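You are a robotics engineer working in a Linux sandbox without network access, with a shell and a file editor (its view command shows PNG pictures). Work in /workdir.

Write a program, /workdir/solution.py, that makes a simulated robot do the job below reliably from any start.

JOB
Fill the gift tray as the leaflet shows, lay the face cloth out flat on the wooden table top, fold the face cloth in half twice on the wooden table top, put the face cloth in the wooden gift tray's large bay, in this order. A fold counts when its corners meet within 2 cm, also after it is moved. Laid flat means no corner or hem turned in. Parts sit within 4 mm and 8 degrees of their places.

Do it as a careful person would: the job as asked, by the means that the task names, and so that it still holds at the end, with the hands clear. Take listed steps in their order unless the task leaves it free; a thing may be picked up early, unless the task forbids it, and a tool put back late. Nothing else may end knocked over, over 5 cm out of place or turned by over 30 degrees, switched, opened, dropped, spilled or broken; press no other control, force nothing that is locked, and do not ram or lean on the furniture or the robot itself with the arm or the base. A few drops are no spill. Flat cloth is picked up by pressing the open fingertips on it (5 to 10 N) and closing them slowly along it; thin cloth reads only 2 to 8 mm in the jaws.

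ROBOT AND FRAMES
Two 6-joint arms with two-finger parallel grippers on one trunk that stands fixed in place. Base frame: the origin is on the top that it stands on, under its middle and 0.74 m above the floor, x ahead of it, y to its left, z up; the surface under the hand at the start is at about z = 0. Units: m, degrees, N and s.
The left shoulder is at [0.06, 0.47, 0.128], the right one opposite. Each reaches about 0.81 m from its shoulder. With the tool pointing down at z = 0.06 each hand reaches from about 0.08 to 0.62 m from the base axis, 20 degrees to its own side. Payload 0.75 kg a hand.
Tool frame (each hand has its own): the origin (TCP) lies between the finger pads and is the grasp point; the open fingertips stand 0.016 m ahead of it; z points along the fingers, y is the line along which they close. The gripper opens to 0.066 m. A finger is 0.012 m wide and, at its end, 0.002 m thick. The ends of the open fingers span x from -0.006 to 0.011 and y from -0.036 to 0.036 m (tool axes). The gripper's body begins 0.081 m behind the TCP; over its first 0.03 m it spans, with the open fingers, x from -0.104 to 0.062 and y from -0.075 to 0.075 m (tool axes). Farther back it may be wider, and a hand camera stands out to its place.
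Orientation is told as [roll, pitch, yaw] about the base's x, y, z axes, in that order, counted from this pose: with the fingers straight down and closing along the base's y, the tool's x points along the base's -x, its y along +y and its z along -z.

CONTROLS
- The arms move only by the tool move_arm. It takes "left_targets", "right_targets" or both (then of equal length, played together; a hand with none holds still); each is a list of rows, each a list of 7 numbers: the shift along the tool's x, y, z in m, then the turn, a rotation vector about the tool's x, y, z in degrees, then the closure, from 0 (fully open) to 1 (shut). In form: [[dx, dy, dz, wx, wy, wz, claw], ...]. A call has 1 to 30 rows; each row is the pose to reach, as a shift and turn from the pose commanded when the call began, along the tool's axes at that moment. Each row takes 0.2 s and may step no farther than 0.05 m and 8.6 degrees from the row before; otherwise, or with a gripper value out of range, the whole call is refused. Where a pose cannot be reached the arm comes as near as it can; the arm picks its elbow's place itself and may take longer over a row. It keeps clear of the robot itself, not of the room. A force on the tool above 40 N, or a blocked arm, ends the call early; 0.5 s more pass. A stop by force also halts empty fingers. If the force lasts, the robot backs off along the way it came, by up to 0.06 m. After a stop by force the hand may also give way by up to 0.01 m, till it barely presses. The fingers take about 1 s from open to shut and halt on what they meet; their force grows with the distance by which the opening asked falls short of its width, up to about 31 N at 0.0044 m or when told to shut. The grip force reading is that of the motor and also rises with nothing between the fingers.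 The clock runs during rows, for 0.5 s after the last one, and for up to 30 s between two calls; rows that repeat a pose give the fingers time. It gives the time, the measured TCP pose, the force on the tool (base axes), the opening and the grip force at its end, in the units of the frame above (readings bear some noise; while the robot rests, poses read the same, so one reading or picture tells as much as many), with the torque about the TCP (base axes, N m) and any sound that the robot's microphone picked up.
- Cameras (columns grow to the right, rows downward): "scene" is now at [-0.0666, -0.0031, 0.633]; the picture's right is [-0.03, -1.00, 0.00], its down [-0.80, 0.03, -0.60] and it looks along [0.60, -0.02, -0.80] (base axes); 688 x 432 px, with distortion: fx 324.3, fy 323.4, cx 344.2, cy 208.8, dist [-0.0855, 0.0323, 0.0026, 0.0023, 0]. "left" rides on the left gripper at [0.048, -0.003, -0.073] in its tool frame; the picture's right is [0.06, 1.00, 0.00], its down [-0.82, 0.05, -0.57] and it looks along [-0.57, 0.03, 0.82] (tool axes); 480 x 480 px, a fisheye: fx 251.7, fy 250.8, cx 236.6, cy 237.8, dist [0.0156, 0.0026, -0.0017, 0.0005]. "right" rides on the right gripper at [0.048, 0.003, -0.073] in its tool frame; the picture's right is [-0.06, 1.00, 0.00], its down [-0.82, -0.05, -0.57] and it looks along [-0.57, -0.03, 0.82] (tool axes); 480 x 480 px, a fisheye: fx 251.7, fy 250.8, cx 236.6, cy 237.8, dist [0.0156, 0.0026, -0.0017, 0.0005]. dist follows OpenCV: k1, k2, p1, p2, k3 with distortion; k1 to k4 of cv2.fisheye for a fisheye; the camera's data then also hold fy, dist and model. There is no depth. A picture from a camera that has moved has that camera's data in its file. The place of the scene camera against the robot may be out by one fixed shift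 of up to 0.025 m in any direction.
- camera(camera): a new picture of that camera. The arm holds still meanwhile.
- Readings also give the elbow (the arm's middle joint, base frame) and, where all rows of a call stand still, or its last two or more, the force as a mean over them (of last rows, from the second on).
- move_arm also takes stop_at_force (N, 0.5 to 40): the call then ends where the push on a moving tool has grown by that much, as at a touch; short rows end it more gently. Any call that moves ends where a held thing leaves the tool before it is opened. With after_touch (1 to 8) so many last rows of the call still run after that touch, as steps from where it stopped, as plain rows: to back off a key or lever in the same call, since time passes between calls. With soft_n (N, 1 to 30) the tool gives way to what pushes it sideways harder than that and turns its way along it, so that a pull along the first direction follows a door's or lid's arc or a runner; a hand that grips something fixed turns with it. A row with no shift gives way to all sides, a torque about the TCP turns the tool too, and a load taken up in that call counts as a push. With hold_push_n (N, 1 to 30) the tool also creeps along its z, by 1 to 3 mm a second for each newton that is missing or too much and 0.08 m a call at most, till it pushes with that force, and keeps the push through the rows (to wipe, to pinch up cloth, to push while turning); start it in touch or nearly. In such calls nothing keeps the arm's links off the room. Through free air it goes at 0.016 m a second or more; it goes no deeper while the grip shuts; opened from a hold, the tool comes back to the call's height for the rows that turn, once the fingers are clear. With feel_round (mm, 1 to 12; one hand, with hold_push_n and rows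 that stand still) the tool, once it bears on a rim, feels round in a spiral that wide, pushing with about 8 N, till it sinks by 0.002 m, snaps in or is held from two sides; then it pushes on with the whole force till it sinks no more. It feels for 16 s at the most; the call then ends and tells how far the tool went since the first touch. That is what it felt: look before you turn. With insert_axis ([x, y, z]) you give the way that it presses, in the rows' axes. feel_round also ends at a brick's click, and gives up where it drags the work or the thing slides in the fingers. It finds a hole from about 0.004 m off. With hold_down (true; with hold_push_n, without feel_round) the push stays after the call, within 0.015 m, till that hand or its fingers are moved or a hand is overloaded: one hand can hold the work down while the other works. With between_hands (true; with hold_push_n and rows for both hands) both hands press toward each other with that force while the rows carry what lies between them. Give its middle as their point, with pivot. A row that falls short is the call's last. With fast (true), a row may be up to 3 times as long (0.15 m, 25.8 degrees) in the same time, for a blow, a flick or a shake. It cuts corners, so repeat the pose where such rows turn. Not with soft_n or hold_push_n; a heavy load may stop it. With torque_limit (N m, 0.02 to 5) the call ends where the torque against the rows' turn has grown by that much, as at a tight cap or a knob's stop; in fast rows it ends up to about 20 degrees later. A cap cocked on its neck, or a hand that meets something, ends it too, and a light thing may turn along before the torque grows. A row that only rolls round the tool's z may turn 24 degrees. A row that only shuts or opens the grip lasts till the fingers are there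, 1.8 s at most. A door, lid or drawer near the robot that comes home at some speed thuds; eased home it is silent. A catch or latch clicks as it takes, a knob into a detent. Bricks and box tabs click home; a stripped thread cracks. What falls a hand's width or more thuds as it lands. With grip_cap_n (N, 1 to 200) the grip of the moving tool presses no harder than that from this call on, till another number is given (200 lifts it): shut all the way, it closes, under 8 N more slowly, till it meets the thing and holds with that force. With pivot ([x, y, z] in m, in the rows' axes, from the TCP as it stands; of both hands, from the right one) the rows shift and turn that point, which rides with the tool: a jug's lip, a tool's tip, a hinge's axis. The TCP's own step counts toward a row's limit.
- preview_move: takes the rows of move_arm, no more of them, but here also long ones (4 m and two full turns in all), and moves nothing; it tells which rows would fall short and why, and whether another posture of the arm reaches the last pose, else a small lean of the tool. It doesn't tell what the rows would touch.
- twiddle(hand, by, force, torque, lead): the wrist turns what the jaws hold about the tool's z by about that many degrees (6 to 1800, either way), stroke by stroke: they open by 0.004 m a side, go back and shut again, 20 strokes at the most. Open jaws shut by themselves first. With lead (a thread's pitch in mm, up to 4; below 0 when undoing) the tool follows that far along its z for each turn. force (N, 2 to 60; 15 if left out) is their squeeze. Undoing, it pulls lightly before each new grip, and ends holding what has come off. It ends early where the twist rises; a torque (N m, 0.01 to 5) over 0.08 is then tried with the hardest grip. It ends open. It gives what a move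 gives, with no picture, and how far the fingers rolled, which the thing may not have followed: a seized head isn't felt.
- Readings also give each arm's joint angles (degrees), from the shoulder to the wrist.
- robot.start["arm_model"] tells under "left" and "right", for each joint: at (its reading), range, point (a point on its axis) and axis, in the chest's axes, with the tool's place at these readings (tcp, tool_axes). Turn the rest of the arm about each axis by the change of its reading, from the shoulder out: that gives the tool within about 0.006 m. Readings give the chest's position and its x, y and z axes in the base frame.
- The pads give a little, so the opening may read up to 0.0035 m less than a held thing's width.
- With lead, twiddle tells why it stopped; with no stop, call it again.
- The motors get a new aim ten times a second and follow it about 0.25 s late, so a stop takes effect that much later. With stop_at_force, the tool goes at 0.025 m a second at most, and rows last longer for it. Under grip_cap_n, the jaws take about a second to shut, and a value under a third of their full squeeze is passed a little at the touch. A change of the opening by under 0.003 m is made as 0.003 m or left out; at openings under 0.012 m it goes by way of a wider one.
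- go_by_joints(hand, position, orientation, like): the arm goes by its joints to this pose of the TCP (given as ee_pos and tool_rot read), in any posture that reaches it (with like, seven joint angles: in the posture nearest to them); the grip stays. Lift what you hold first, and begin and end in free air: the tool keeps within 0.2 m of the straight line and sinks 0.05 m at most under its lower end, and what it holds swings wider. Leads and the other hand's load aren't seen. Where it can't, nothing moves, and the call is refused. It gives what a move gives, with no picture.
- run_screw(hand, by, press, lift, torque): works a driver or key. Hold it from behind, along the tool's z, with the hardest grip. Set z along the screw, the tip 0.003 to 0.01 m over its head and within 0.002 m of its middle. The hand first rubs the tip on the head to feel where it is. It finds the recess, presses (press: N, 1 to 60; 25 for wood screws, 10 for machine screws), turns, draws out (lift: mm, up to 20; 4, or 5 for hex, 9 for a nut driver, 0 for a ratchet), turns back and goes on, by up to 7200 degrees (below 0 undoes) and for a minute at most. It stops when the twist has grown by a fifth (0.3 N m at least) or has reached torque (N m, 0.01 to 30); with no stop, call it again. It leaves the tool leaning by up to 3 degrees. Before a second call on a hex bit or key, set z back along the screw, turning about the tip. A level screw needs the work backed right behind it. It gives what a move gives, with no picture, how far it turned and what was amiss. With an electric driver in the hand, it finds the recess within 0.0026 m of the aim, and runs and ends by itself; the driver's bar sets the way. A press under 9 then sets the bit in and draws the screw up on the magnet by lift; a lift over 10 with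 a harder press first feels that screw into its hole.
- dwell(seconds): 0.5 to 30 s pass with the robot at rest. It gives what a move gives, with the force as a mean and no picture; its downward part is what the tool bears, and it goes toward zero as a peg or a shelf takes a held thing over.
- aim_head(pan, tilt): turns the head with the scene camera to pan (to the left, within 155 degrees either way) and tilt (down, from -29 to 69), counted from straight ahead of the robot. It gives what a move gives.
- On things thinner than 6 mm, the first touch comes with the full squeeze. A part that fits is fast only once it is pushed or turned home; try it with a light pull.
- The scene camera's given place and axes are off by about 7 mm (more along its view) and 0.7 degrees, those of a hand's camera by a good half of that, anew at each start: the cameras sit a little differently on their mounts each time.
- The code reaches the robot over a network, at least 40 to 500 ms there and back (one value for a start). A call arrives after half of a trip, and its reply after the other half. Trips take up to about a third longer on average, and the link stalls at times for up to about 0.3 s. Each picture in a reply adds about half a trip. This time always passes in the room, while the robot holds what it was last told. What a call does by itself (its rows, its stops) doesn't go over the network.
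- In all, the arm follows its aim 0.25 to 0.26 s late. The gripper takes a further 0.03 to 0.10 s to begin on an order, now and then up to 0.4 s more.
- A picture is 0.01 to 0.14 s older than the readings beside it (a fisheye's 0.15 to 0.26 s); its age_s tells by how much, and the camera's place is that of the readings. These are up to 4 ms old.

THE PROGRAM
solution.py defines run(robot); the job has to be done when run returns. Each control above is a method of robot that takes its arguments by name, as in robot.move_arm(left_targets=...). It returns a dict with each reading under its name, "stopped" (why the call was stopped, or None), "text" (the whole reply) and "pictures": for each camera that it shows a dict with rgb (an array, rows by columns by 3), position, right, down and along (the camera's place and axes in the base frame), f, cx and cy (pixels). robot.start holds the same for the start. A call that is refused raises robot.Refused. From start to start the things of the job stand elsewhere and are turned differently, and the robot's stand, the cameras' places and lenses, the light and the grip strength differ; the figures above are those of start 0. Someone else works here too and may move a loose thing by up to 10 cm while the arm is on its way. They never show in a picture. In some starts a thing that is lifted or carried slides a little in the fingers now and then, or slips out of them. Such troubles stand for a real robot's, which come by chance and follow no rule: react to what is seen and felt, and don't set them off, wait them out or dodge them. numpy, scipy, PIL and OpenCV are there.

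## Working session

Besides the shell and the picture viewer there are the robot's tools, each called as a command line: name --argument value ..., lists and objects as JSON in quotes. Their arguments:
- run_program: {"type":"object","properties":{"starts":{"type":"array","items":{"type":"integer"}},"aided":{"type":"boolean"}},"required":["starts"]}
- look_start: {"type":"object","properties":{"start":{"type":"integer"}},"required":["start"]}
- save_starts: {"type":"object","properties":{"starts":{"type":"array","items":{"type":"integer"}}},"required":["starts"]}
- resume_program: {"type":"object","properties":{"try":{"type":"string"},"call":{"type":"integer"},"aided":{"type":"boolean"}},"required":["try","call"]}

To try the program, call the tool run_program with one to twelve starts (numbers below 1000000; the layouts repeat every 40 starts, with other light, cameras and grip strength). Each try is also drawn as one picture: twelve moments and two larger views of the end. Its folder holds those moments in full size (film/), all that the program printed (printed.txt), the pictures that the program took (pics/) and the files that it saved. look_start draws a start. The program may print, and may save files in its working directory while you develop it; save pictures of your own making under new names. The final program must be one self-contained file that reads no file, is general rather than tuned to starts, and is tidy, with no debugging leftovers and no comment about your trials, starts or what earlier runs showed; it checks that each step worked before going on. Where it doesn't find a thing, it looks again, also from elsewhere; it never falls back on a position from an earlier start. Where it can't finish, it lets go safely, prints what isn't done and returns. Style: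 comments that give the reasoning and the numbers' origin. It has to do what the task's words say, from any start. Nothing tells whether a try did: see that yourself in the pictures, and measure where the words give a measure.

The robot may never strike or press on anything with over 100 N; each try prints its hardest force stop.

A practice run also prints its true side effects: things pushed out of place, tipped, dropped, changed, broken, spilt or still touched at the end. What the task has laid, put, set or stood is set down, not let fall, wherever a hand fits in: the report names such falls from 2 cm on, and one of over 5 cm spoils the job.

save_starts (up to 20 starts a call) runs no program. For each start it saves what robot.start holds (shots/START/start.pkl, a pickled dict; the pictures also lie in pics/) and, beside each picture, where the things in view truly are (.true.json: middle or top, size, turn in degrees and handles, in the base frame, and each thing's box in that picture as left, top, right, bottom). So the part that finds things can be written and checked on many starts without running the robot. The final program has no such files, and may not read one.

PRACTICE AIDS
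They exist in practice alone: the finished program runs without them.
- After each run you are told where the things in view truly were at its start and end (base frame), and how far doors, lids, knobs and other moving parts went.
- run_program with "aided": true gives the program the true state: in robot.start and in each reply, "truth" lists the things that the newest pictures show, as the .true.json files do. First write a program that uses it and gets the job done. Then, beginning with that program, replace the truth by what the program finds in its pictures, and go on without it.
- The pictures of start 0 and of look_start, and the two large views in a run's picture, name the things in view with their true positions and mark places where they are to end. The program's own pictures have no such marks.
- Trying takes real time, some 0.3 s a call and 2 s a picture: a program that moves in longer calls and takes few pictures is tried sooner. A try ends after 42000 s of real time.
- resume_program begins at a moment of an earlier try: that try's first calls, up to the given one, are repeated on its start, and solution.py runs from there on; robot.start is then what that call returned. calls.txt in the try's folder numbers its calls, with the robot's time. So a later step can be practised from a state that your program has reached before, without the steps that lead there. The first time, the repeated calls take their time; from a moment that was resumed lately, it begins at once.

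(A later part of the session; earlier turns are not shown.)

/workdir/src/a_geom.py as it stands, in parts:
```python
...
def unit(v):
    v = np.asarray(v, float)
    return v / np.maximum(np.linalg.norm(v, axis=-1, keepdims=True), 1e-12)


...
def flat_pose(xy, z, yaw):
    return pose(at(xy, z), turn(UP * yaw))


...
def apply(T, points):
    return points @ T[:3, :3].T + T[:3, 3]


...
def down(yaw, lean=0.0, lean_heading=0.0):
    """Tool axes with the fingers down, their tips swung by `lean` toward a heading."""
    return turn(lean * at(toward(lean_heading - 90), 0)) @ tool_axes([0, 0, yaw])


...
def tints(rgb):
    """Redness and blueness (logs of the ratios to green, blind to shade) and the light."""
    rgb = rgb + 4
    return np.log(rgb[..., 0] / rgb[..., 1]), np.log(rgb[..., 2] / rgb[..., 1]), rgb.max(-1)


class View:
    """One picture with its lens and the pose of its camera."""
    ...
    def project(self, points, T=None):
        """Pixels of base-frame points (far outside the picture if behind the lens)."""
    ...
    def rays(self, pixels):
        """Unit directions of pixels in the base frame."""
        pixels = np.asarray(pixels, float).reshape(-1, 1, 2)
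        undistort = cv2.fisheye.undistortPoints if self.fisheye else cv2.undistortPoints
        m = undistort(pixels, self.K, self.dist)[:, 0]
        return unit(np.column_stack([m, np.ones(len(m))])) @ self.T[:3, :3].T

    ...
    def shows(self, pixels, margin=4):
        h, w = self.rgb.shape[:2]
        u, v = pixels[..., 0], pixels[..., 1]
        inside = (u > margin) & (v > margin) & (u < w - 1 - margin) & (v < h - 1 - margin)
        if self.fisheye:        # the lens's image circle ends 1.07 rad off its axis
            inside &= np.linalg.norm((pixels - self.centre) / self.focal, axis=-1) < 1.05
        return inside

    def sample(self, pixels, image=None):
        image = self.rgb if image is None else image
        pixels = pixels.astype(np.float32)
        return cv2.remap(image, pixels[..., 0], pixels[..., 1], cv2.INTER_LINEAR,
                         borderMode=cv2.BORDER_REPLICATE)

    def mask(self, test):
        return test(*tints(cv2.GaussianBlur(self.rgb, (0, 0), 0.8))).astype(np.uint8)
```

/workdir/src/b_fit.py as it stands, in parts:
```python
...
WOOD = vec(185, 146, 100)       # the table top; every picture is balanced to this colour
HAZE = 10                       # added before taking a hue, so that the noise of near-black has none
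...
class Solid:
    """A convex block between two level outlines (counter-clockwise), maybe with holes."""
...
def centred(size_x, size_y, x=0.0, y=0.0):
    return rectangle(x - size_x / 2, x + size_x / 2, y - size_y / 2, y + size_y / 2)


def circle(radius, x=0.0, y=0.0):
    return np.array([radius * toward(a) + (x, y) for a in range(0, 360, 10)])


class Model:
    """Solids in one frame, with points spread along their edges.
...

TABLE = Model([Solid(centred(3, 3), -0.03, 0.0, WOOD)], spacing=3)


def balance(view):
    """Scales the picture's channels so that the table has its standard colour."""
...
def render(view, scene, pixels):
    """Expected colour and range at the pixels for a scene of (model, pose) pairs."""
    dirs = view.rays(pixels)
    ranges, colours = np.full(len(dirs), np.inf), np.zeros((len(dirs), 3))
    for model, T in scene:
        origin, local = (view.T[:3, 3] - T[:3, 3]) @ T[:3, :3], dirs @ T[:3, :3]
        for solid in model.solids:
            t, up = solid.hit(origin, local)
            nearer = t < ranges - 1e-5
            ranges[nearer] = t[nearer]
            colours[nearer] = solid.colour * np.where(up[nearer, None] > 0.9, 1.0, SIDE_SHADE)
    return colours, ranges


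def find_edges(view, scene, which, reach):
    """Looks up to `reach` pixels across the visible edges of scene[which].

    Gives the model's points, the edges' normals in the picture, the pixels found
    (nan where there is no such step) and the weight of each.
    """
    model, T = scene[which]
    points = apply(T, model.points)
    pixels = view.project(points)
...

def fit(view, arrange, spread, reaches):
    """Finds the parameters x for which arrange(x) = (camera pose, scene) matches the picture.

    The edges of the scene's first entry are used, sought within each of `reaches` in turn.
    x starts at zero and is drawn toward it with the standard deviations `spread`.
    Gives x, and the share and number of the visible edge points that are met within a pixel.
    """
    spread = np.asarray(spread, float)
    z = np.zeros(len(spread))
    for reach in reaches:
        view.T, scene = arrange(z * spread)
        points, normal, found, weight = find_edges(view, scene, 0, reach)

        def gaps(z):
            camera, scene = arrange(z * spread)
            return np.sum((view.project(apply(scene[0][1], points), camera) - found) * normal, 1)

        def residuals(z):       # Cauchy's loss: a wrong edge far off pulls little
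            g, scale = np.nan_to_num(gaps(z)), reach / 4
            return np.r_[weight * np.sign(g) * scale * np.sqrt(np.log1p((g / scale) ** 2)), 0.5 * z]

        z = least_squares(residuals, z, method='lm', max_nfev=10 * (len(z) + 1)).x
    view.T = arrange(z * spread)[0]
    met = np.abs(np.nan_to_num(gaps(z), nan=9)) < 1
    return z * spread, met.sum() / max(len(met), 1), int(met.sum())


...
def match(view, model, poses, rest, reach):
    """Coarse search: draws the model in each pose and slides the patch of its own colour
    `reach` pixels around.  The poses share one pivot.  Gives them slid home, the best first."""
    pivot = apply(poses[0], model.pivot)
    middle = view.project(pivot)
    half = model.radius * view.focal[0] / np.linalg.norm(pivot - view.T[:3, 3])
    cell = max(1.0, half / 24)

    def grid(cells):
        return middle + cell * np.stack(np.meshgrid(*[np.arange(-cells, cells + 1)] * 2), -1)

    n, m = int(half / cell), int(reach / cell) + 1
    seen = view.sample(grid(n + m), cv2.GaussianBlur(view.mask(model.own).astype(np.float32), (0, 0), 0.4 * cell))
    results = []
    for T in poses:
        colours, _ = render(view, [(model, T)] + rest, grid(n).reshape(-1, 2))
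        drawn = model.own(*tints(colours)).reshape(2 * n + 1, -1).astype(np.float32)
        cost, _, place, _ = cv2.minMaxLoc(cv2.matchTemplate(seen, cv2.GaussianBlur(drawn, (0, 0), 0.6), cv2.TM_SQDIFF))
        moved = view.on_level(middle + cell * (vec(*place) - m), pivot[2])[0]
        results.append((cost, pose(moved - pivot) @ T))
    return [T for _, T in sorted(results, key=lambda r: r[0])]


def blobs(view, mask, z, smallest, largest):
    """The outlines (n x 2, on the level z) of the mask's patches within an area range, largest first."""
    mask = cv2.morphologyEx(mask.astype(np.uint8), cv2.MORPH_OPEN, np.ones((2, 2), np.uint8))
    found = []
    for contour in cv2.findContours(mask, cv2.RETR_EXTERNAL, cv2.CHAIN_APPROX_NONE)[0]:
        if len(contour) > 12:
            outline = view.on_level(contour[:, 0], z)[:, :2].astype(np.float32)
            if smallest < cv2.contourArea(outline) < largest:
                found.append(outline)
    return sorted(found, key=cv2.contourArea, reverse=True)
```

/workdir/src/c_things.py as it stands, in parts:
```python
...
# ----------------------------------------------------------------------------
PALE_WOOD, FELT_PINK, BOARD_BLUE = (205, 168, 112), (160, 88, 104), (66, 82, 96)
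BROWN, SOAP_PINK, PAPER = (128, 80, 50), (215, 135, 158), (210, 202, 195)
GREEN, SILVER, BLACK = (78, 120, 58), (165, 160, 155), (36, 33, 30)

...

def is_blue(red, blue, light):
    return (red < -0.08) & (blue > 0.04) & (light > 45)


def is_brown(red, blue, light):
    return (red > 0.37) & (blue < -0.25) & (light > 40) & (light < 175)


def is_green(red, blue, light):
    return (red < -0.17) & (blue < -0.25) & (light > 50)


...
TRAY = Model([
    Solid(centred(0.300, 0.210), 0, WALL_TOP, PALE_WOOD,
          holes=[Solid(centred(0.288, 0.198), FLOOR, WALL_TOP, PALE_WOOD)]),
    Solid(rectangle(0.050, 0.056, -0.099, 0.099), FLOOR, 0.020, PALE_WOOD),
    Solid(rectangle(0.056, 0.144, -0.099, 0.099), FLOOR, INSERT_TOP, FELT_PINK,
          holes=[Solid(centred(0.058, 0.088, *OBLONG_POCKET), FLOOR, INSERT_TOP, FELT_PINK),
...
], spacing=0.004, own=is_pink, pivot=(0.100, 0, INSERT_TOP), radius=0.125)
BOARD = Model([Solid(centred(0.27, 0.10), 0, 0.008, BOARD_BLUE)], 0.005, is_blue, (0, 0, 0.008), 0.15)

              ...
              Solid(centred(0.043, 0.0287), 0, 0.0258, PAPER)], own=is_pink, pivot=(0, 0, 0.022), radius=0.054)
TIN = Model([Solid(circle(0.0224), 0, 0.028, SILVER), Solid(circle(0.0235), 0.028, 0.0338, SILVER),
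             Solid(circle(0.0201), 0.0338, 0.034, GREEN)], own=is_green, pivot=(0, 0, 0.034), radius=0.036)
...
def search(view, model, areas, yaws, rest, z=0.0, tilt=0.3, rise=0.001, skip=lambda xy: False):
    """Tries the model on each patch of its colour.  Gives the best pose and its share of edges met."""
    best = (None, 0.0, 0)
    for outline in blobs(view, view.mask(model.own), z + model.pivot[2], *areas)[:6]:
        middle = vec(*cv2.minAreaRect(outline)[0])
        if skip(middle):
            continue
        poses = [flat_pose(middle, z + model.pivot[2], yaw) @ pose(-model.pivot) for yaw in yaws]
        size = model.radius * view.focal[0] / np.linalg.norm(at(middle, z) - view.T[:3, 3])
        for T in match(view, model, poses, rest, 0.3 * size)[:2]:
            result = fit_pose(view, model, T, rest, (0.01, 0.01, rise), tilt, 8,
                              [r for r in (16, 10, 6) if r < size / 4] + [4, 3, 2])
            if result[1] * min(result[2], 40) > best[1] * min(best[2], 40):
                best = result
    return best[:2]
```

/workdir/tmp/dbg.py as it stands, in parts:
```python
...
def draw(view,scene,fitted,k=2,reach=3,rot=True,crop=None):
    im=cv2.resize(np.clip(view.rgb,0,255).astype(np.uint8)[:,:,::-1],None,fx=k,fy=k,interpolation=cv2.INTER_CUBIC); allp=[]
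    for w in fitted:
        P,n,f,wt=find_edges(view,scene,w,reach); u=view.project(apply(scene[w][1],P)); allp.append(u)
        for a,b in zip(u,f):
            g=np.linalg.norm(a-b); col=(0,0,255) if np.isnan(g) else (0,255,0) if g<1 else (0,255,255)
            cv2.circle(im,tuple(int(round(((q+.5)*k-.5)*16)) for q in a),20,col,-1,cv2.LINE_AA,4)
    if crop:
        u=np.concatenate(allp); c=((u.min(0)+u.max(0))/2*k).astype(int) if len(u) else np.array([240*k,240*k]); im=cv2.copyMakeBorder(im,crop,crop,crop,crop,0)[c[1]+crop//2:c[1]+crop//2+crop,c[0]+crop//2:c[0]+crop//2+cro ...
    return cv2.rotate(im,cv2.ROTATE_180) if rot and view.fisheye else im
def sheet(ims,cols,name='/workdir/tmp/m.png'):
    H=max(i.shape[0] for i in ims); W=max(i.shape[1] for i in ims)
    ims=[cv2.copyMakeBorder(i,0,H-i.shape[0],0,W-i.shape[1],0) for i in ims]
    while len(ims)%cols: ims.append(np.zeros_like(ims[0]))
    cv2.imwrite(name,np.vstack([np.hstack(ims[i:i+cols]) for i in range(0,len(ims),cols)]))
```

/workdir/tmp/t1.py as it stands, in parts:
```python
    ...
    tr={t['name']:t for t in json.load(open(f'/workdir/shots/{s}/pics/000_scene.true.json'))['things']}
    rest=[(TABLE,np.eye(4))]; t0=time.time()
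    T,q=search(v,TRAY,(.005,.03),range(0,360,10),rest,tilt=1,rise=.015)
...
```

```bash
cd /workdir && python3 - <<'EOF'
s=open('src/b_fit.py').read()
a=s.index("def find_edges("); b=s.index("def fit(view")
s=s[:a]+'''def looks(rgb):
    """Hue and a little of the brightness: shadows change the latter, so it counts less."""
    return np.concatenate([unit(rgb + HAZE), 0.12 * np.log(rgb.sum(-1, keepdims=True) + 3 * HAZE)], -1)


def visible_edges(view, scene):
    """The edge points of the scene's first model that should show as a clean step.

    Gives them with their pixels, normals in the picture, and the looks of both sides;
    the first side is always a known surface, the second is nan if it is not.
    """
    model, T = scene[0]
    points = apply(T, model.points)
    pixels = view.project(points)
    along = view.project(points + 0.001 * model.tangents @ T[:3, :3].T) - pixels
    distance = np.linalg.norm(points - view.T[:3, 3], axis=1)
    # Edges that point nearly at the camera have no clear direction in the picture.
    keep = view.shows(pixels, 6) & (np.linalg.norm(along, axis=1) * distance > 0.0003 * view.focal[0])
    points, pixels, distance = model.points[keep], pixels[keep], distance[keep]
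    normal = unit(along[keep])[:, ::-1] * (1, -1)
    colours, ranges = render(view, scene, np.concatenate([pixels + k * normal for k in (-0.1, 0.1, -1.5, 1.5)]))
    sides, ranges = looks(colours).reshape(4, -1, 4), ranges.reshape(4, -1)
    step, beyond = sides[1] - sides[0], np.abs(sides[:2] - sides[2:]).max(0)
    # No second step may lie within the blur's width; beside a step in hue, one in shade does no harm.
    in_hue = np.linalg.norm(step[:, :3], axis=1) > 0.05
    alone = (beyond[:, :3].max(1) < 0.025) & (in_hue | (beyond[:, 3] < 0.01))
    keep = (np.abs(ranges[:2].min(0) - distance) < 0.0015) & (np.linalg.norm(step, axis=1) > 0.03) & alone
    sides = np.where(np.isfinite(ranges[:2, :, None]), sides[:2], np.nan)
    flip = np.isinf(ranges[0])[:, None]
    normal, sides = np.where(flip, -normal, normal), np.where(flip, sides[::-1], sides)
    return points[keep], pixels[keep], normal[keep], sides[0, keep], sides[1, keep]


def find_edges(view, scene, reach):
    """Looks up to `reach` pixels across each visible edge point for the step that it should make.

    Gives the model's points, their normals, the pixels found (nan for none) and weights.
    """
    points, pixels, normal, first, second = visible_edges(view, scene)
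    if not len(points):
        return points, normal, pixels, np.zeros(0)
    ks = np.arange(-reach - 2.5, reach + 2.6, 0.5)
    line = pixels[:, None] + ks[:, None] * normal[:, None]
    along = normal[:, None, ::-1] * (1, -1)
    profile = np.mean([view.sample(line + k * along) for k in (-1.5, 0, 1.5)], 0)
    # Steps are peaks of the colour's change, its grey part turned down.
    change = profile[:, 6:-2] - profile[:, 2:-6]
    change = np.linalg.norm(change - 0.6 * change.mean(-1, keepdims=True), axis=-1)
    peak = (change[:, 1:-1] >= change[:, :-2]) & (change[:, 1:-1] > change[:, 2:])
    ks, seen = ks[5:-5], looks(profile)
    before, after, first, second = seen[:, 1:-9], seen[:, 9:-1], first[:, None], second[:, None]
    # Of several steps the best is the one that goes the expected way between the expected colours.
    # Against an unknown background any step away from the thing's own colour will do.
    off_before = np.linalg.norm(before - first, axis=-1)
    known = np.sum((after - before) * (second - first), -1) / np.sum((second - first) ** 2, -1)
    unknown = (np.linalg.norm(after - first, axis=-1) - off_before) / 0.1
    off_after = np.linalg.norm(after - second, axis=-1)
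    score = np.clip(np.where(np.isnan(known), unknown, known), 0, 1) * peak * np.exp(
        -((off_before + np.where(np.isnan(known), off_before, off_after)) / 0.3) ** 2 - 0.5 * (ks / (reach + 1)) ** 2)
    best, rows = score.argmax(1), np.arange(len(score))
    a, b, c = (change[rows, best + k] for k in range(3))
    found = pixels + (ks[best] + 0.25 * (a - c) / np.minimum(a - 2 * b + c, -1e-6))[:, None] * normal
    found[score[rows, best] < 0.15] = np.nan
    return points, normal, found, np.minimum(b / 25, 1) * np.sqrt(score[rows, best])


'''+s[b:]
s=s.replace("find_edges(view, scene, 0, reach)","find_edges(view, scene, reach)")
s=s.replace("""TABLE = Model([Solid(centred(3, 3), -0.03, 0.0, WOOD)], spacing=3)


""","")
s=s.replace('''"""Expected colour and range at the pixels for a scene of (model, pose) pairs."""''','''"""Expected colour and range (inf where nothing is known) for a scene of (model, pose) pairs."""''')
open('src/b_fit.py','w').write(s)
s=open('src/a_geom.py').read()
s=s.replace("""        m = undistort(pixels, self.K, self.dist)[:, 0]
""","""        m = undistort(pixels, self.K, self.dist)[:, 0] if len(pixels) else pixels[:, 0]
""")
open('src/a_geom.py','w').write(s)
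s=open('src/c_things.py').read()
s=s.replace("rest, 0.3 * size)","rest, 0.6 * size)")
a=s.index("BOARD = Model"); b=s.index("\n",a); s=s[:a]+s[b+1:]
s=s.replace("PALE_WOOD, FELT_PINK, BOARD_BLUE = (205, 168, 112), (160, 88, 104), (66, 82, 96)","PALE_WOOD, FELT_PINK = (205, 168, 112), (160, 88, 104)")
a=s.index("def is_blue"); b=s.index("def is_brown"); s=s[:a]+s[b:]
open('src/c_things.py','w').write(s)
s=open('tmp/t1.py').read()
s=s.replace("rest=[(TABLE,np.eye(4))]","rest=[]")
s='\n'.join(l for l in s.split('\n') if 'BOARD' not in l)
open('tmp/t1.py','w').write(s)
s=open('tmp/dbg.py').read()
s=s.replace("find_edges(view,scene,w,reach)","find_edges(view,[scene[w]]+scene[:w]+scene[w+1:],reach)")
open('tmp/dbg.py','w').write(s)
EOF
cd tmp; export OMP_NUM_THREADS=1 OPENBLAS_NUM_THREADS=1;  (python3 t1.py $(seq 0 19) > o1.txt 2>&1 &  python3 t1.py $(seq 20 39) > o2.txt 2>&1; wait; cat o1.txt o2.txt | tr -s ' ' | sed -E 's/\. / /g; s/\.\]/]/g; s/tray (....) \[[^]]*\]/\1/; s/ [0-9.]+s$//; s/(dish|soap|tin) //g')
```

```text
0 0.75 | 0.65 [ 4 5 -6] -0 t0/0 | 0.93 [ 6 5 -7] 0 t0/0 | 0.78 [ 6 6 -5] 0 t5/0
1 0.72 | 0.65 [ 3 4 -4] 0 t0/0 | 0.97 [ 12 10 -12] 1 t1/0 | 0.65 [-2 -1 3] 0 t2/0
2 0.73 | 0.67 [ 7 5 -9] -1 t6/0 | 0.31 [-45 3 -3] -2 t1/0 | 0.52 [-2 -3 4] 0 t2/0
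3 0.74 | 0.70 [ 3 4 -5] -0 t0/0 | 0.38 [-46 3 -3] 1 t2/0 | 0.80 [ 7 4 -5] 0 t1/0
4 0.79 | 0.58 [ 2 2 -3] -0 t0/0 | 0.96 [ 9 7 -9] 0 t1/0 | 0.64 [-2 -1 3] 0 t2/0
5 0.73 | 0.46 [ 1 1 -2] 0 t0/0 | 0.53 [429 121 -6] 10 t16/0 | 0.75 [ 6 4 -7] 0 t2/0
6 0.75 | 0.65 [-2 0 0] 2 t7/8 | 0.92 [ 8 6 -8] -1 t1/0 | 0.81 [ 7 3 -5] 0 t1/0
7 0.73 | 0.78 [ 1 3 -4] 0 t2/0 | 0.96 [ 9 9 -9] 0 t2/0 | 0.58 [ 3 -2 0] 0 t6/16
8 0.74 | 0.64 [ 1 2 -3] 0 t1/0 | 0.38 [-45 4 -4] -2 t1/0 | none True
9 0.74 | 0.67 [ 1 1 -1] -0 t1/0 | 0.86 [ 4 3 -4] 0 t1/0 | 0.68 [ 5 4 -6] 0 t3/0
10 0.74 | 0.58 [ 1 2 -3] -0 t1/0 | 0.94 [ 9 8 -9] -0 t1/0 | none True
11 0.76 | 0.68 [ 7 7 -9] -1 t0/0 | 0.97 [ 9 7 -9] 1 t2/0 | 0.70 [-3 0 3] 0 t3/0
12 0.78 | 0.71 [ 4 5 -6] 0 t1/0 | 0.98 [ 6 6 -7] 0 t2/0 | 0.82 [ 2 0 -3] 0 t16/18
13 0.73 | 0.63 [ 6 5 -6] -0 t1/0 | 0.97 [ 9 7 -9] -0 t1/0 | 0.78 [-2 -1 1] 0 t3/0
14 0.75 | 0.74 [ 3 3 -5] -0 t1/0 | 0.38 [-47 3 -3] -2 t1/0 | 0.52 [-4 -2 4] 0 t2/0
15 0.74 | 0.70 [ 5 3 -6] -1 t2/0 | 0.97 [ 8 6 -8] 1 t2/0 | 0.61 [-4 -3 4] 0 t2/0
16 0.73 | 0.58 [ 2 12 -12] 7 t8/0 | 0.60 [405 129 -4] -2 t18/0 | 0.71 [ 6 4 -7] 0 t3/0
17 0.74 | 0.67 [ 5 4 -7] -0 t1/0 | 0.96 [ 8 7 -9] 0 t1/0 | 0.68 [-3 -1 3] 0 t3/0
18 0.72 | 0.72 [ 6 6 -8] 0 t11/8 | 0.90 [ 11 8 -11] -1 t1/0 | none True
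19 0.74 | 0.70 [ 4 2 -4] -1 t0/0 | 0.99 [ 10 7 -10] -0 t1/0 | 0.76 [ 2 -1 -1] 0 t9/12
20 0.70 | 0.69 [ 1 4 -4] 1 t2/0 | 0.99 [ 7 8 -9] 1 t1/0 | none True
21 0.78 | 0.66 [ 0 2 -4] 1 t2/0 | 0.91 [ 6 6 -7] 0 t2/0 | 0.75 [ 7 3 -6] 0 t3/0
22 0.74 | 0.63 [ 1 2 -2] -0 t1/0 | 0.99 [ 9 8 -10] 0 t1/0 | 0.77 [ 2 0 -2] 0 t11/14
23 0.78 | 0.65 [ 2 3 -4] -1 t0/0 | 0.39 [-46 3 -4] -1 t2/0 | 0.77 [ 0 -1 2] 0 t2/0
24 0.76 | 0.77 [ 6 3 -8] -1 t2/0 | 0.90 [ 6 4 -6] -0 t1/0 | 0.67 [ 6 1 -5] 0 t4/0
25 0.71 | 0.68 [ 3 2 -5] 0 t2/0 | 0.96 [ 7 6 -7] 0 t1/0 | none True
26 0.76 | 0.69 [ 2 2 -5] -0 t2/0 | 0.48 [171 -45 -2] 16 t6/0 | 0.53 [-3 -3 4] 0 t3/0
27 0.73 | 0.68 [ 1 1 -3] 0 t1/0 | 0.99 [ 5 5 -5] 0 t1/0 | 0.72 [0 0 2] 0 t1/0
28 0.74 | 0.61 [ 2 2 -3] -0 t1/0 | 0.57 [416 126 0] 28 t22/0 | 0.82 [ 8 4 -6] 0 t2/0
29 0.74 | 0.62 [ 1 1 -2] -0 t1/0 | 0.39 [-45 4 -4] -1 t1/0 | 0.75 [ 7 4 -5] 0 t2/0
30 0.75 | 0.60 [ 2 2 -4] -0 t0/0 | 0.42 [157 -39 -3] 22 t9/0 | 0.74 [ 8 6 -5] 0 t4/0
31 0.70 | 0.66 [ 8 11 -11] -2 t8/0 | 0.99 [ 7 7 -8] 1 t2/0 | 0.68 [ 3 0 -2] 0 t5/12
32 0.77 | 0.57 [ 2 2 -2] -0 t0/0 | 0.98 [ 8 7 -9] 0 t0/0 | 0.77 [0 0 2] 0 t2/0
33 0.73 | 0.62 [ 3 3 -4] -0 t1/0 | 0.89 [ 6 4 -6] -0 t0/0 | 0.70 [ 7 4 -7] 0 t2/0
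34 0.74 | 0.61 [ 4 5 -5] 1 t1/0 | 0.94 [ 10 8 -10] -0 t1/0 | 0.75 [ 7 4 -6] 0 t1/0
35 0.75 | 0.69 [ 7 6 -7] -0 t1/0 | 0.92 [ 11 8 -11] 0 t1/0 | none True
36 0.73 | 0.61 [ 1 2 -2] 1 t0/0 | 0.53 [408 118 -4] 5 t8/0 | 0.65 [ 4 -2 -1] 0 t6/13
37 0.68 | 0.59 [ 4 4 -5] -0 t1/0 | 0.97 [ 10 8 -10] -0 t1/0 | 0.74 [ 8 4 -6] 0 t2/0
38 0.77 | 0.62 [ 0 1 -3] 0 t1/0 | 0.93 [ 6 5 -6] -0 t1/0 | 0.82 [ 7 2 -5] 0 t5/0
39 0.71 | 0.65 [ 4 6 -6] 1 t2/0 | 0.99 [ 9 9 -11] 0 t1/0 | 0.66 [ 5 3 -5] 0 t1/0
```

```bash
cd /workdir && python3 - <<'EOF'
s=open('src/b_fit.py').read()
a=s.index("    seen = view.sample(grid(n + m)"); b=s.index("        moved = view.on_level")
s=s[:a]+'''
    def drawn(scene, cells):
        colours, _ = render(view, scene, grid(cells).reshape(-1, 2))
        return model.own(*tints(colours)).reshape(2 * cells + 1, -1).astype(np.float32)

    seen = view.sample(grid(n + m), cv2.GaussianBlur(view.mask(model.own).astype(np.float32), (0, 0), 0.4 * cell))
    seen *= 1 - cv2.dilate(drawn(rest, n + m), np.ones((3, 3)))     # known things of a like colour
    results = []
    for T in poses:
        patch = cv2.GaussianBlur(drawn([(model, T)], n), (0, 0), 0.6)
        _, score, _, place = cv2.minMaxLoc(cv2.matchTemplate(seen, patch - 0.3 * cv2.dilate(
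            patch, np.ones((7, 7))), cv2.TM_CCORR))
'''+s[b:]
s=s.replace("results.append((cost, pose","results.append((-score / np.sqrt(patch.sum() + 1), pose")
open('src/b_fit.py','w').write(s)
EOF
cd tmp; export OMP_NUM_THREADS=1 OPENBLAS_NUM_THREADS=1;  (python3 t1.py $(seq 0 19) > o1.txt 2>&1 &  python3 t1.py $(seq 20 39) > o2.txt 2>&1; wait; cat o1.txt o2.txt | tr -s ' ' | sed -E 's/\. / /g; s/\.\]/]/g; s/tray (....) \[[^]]*\]/\1/; s/ [0-9.]+s$//; s/(dish|soap|tin) //g' | grep -E "none|[[ -][2-9][0-9] |[0-9]{3}|Error|line")
python3 -c "
from dbg import *
from c_things import *
ims=[]
for s in (8,10,18,20,25,35):
    st=pickle.load(open(f'/workdir/shots/{s}/start.pkl','rb')); v=balance(View(st['pictures']['scene']))
    t=[t for t in json.load(open(f'/workdir/shots/{s}/pics/000_scene.true.json'))['things'] if 'tin' in t['name']][0]; b=t['box']; x,y=(b[0]+b[2])//2+60,(b[1]+b[3])//2+60
    im=cv2.copyMakeBorder(np.clip(v.rgb,0,255).astype(np.uint8)[:,:,::-1],60,60,60,60,0); ims.append(cv2.resize(im[y-40:y+40,x-40:x+40],None,fx=3,fy=3))
sheet(ims,6)"
```

```text
8 0.74 | 0.64 [ 2 2 -4] -0 t1/0 | 0.95 [ 9 7 -10] 1 t1/0 | none True
10 0.74 | 0.59 [ 2 2 -4] -1 t1/0 | 0.94 [ 9 8 -9] -0 t1/0 | none True
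18 0.72 | 0.72 [ 6 6 -8] 0 t11/8 | 0.90 [ 11 8 -11] -1 t1/0 | none True
20 0.70 | 0.70 [ 2 4 -5] 1 t1/0 | 0.99 [ 8 9 -10] 1 t1/0 | none True
25 0.71 | 0.68 [ 3 3 -6] -0 t2/0 | 0.96 [ 7 6 -7] 0 t1/0 | none True
35 0.75 | 0.67 [ 7 6 -6] -1 t1/0 | 0.92 [ 11 8 -11] 0 t1/0 | none True
```

View /workdir/tmp/m.png

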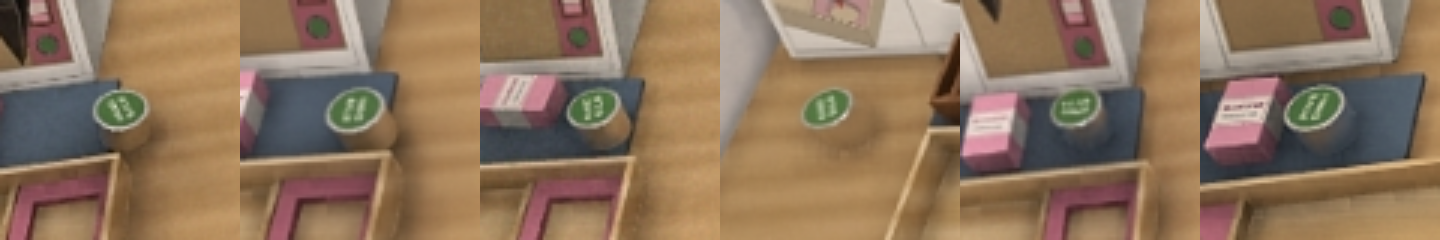

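```bash
cd /workdir && python3 - <<'EOF'
s=open('src/b_fit.py').read()
s=s.replace("""    sides = np.where(np.isfinite(ranges[:2, :, None]), sides[:2], np.nan)
    flip = np.isinf(ranges[0])[:, None]
""","""    sides = np.where(colours.reshape(4, -1, 3)[:2].any(-1, keepdims=True), sides[:2], np.nan)
    flip = np.isnan(sides[0, :, :1])
""")
s=s.replace('''"""Expected colour and range (inf where nothing is known) for a scene of (model, pose) pairs."""''','''"""Expected colour (zero where unknown) and range at the pixels for a scene of (model, pose) pairs."""''')
s=s.replace("""    mask = cv2.morphologyEx(mask.astype(np.uint8), cv2.MORPH_OPEN, np.ones((2, 2), np.uint8))
""","""    mask = cv2.morphologyEx(cv2.morphologyEx(mask, cv2.MORPH_CLOSE, np.ones((3, 3))), cv2.MORPH_OPEN, np.ones((3, 3)))
""")
open('src/b_fit.py','w').write(s)
s=open('src/c_things.py').read()
s=s.replace("(red < -0.17) & (blue < -0.25)","(red < -0.1) & (blue < -0.12)")
s=s.replace("GREEN, SILVER, BLACK = (78, 120, 58), (165, 160, 155), (36, 33, 30)","GREEN, SILVER, BLACK = (82, 122, 66), (175, 170, 165), (36, 33, 30)\nMIRROR = (0, 0, 0)              # the tin's side shows its surroundings: no colour can be expected")
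s=s.replace("Solid(circle(0.0224), 0, 0.028, SILVER), Solid(circle(0.0235), 0.028, 0.0338, SILVER)","Solid(circle(0.0225), 0, 0.0336, MIRROR), Solid(circle(0.0235), 0.0336, 0.0338, SILVER)")
open('src/c_things.py','w').write(s)
EOF
cd tmp; export OMP_NUM_THREADS=1 OPENBLAS_NUM_THREADS=1;  (python3 t1.py $(seq 0 19) > o1.txt 2>&1 &  python3 t1.py $(seq 20 39) > o2.txt 2>&1; wait; cat o1.txt o2.txt | tr -s ' ' | sed -E 's/\. / /g; s/\.\]/]/g; s/tray.*\| tin//; s/ [0-9.]+s$//' | paste - - - )
python3 - <<'EOF'
import json,numpy as np,cv2
# gaps between parts over the layouts
for s in range(40):
    T={t['name']:t for t in json.load(open(f'/workdir/shots/{s}/pics/000_scene.true.json'))['things']}
    f=lambda n:T.get(n)
    d,so,ti,l=f('slatted soap dish'),f('blossom bath soap'),f('hand balm tin'),f('bath gift leaflet')
    def gap(t,p):
        b=cv2.boxPoints(((t['centre'][0]*1000,t['centre'][1]*1000),(t['size'][0]*1000,t['size'][1]*1000),t['yaw'])); return -cv2.pointPolygonTest(b,(p[0]*1000,p[1]*1000),True)
    g=gap(so,ti['centre'])-23.5
    if g<30 or abs(d['yaw']+90)>3 or abs(so['yaw']+90)>3 or ti['centre'][0]>.52: print(s,'tin-soap',round(g),'dish',d['centre'][:2],d['yaw'],'soap',so['centre'][:2],so['yaw'],'tin',ti['centre'][:2])
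EOF
```

```text
0  0.77 [ 6 6 -4] 0 t5/0	1  0.78 [-2 -2 3] 0 t2/0	2  0.75 [-2 -3 4] 0 t2/0
3  0.81 [ 7 5 -5] 0 t1/0	4  0.73 [-2 0 3] 0 t2/0	5  0.72 [ 6 4 -7] 0 t2/0
6  0.78 [ 6 3 -5] 0 t1/0	7  0.71 [ 3 -1 -1] 0 t8/16	8  0.69 [ 2 -1 -2] 0 t7/13
9  0.72 [ 5 4 -6] 0 t3/0	10  0.74 [ 7 4 -7] 0 t3/0	11  0.81 [-3 0 3] 0 t4/0
12  0.85 [-1 -1 0] 0 t17/18	13  0.87 [-4 -2 4] 0 t3/0	14  0.69 [-4 -2 5] 0 t2/0
15  0.78 [-3 -3 4] 0 t2/0	16  0.74 [ 6 4 -7] 0 t3/0	17  0.80 [-4 -1 3] 0 t4/0
18  0.71 [ 8 5 -5] 0 t5/0	19  0.81 [ 0 -1 0] 0 t11/12	20  0.60 [-5 -3 4] 0 t2/0
21  0.72 [ 7 3 -5] 0 t3/0	22  0.85 [ 0 0 -1] 0 t12/14	23  0.91 [-4 -2 5] 0 t2/0
24  0.69 [ 5 2 -5] 0 t3/0	25  0.77 [ 5 4 -5] 0 t4/0	26  0.63 [-3 -2 3] 0 t3/0
27  0.81 [-1 0 1] 0 t2/0	28  0.77 [ 7 4 -6] 0 t2/0	29  0.78 [ 7 5 -5] 0 t2/0
30  0.75 [ 7 6 -5] 0 t4/0	31  0.72 [ 4 1 -2] 0 t6/12	32  0.89 [-2 -2 4] 0 t2/0
33  0.68 [ 8 4 -7] 0 t1/0	34  0.73 [ 7 4 -6] 0 t1/0	35  0.73 [ 5 3 -6] 0 t4/0
36  0.77 [ 3 0 -4] 0 t8/13	37  0.72 [ 7 4 -5] 0 t2/0	38  0.78 [ 6 2 -5] 0 t4/0
39  0.71 [ 4 3 -5] 0 t2/0		
0 tin-soap 23 dish [0.486, 0.535] -90.0 soap [0.486, 0.445] -90.0 tin [0.479, 0.377]
1 tin-soap 151 dish [0.486, 0.535] -90.0 soap [0.5, 0.456] 0.0 tin [0.52, 0.246]
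3 tin-soap 40 dish [0.485, 0.568] -19.0 soap [0.486, 0.445] -90.0 tin [0.486, 0.36]
6 tin-soap 20 dish [0.474, 0.566] -170.0 soap [0.486, 0.445] -90.0 tin [0.499, 0.38]
9 tin-soap 21 dish [0.486, 0.535] -90.0 soap [0.486, 0.445] -90.0 tin [0.465, 0.379]
12 tin-soap 119 dish [0.486, 0.535] -90.0 soap [0.487, 0.47] 89.0 tin [0.466, 0.306]
14 tin-soap 155 dish [0.486, 0.535] -90.0 soap [0.486, 0.445] -90.0 tin [0.577, 0.254]
18 tin-soap 29 dish [0.476, 0.576] 167.0 soap [0.501, 0.422] -5.0 tin [0.468, 0.337]
22 tin-soap 100 dish [0.478, 0.541] 87.0 soap [0.486, 0.445] -90.0 tin [0.469, 0.3]
24 tin-soap 23 dish [0.486, 0.535] -90.0 soap [0.486, 0.445] -90.0 tin [0.487, 0.377]
27 tin-soap 240 dish [0.486, 0.535] -90.0 soap [0.475, 0.454] -163.0 tin [0.363, 0.171]
30 tin-soap 19 dish [0.486, 0.535] -90.0 soap [0.486, 0.445] -90.0 tin [0.478, 0.381]
31 tin-soap 71 dish [0.486, 0.535] -90.0 soap [0.485, 0.409] 80.0 tin [0.467, 0.294]
33 tin-soap 50 dish [0.486, 0.435] -90.0 soap [0.476, 0.332] 104.0 tin [0.468, 0.232]
35 tin-soap 20 dish [0.486, 0.535] -90.0 soap [0.486, 0.445] -90.0 tin [0.475, 0.38]
37 tin-soap 23 dish [0.486, 0.535] -90.0 soap [0.486, 0.445] -90.0 tin [0.486, 0.377]
38 tin-soap 24 dish [0.486, 0.535] -90.0 soap [0.486, 0.445] -90.0 tin [0.476, 0.376]
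```

```bash
cd /workdir/tmp && python3 -c "
from dbg import *
from c_things import *
S=pickle.load(open('/workdir/runs/021_start0/shots.pkl','rb')); v=balance(View(S[0]['pic'])); Tt=flat_pose((.31,.455),0,-90)
T,q=search(v,TRAY,(.005,.03),range(0,360,10),[],tilt=1,rise=.015); v.T=Tt@np.linalg.inv(T)@v.T
im=cv2.resize(np.clip(v.rgb,0,255).astype(np.uint8)[:,:,::-1],None,fx=2,fy=2,interpolation=cv2.INTER_CUBIC)
for x,z,c in ((.54,0,(0,0,255)),(.62,.265,(255,0,0)),(.66,.265,(0,255,0)),(.70,.265,(0,255,255)),(.7325,.265,(255,0,255))):
    u=v.project(np.array([[x,y,z] for y in np.linspace(.34,.76,20)])); cv2.polylines(im,[((u+.5)*2).astype(np.int32)],False,c,1)
cv2.imwrite('m.png',im)
"
```

```text
(no output)
```

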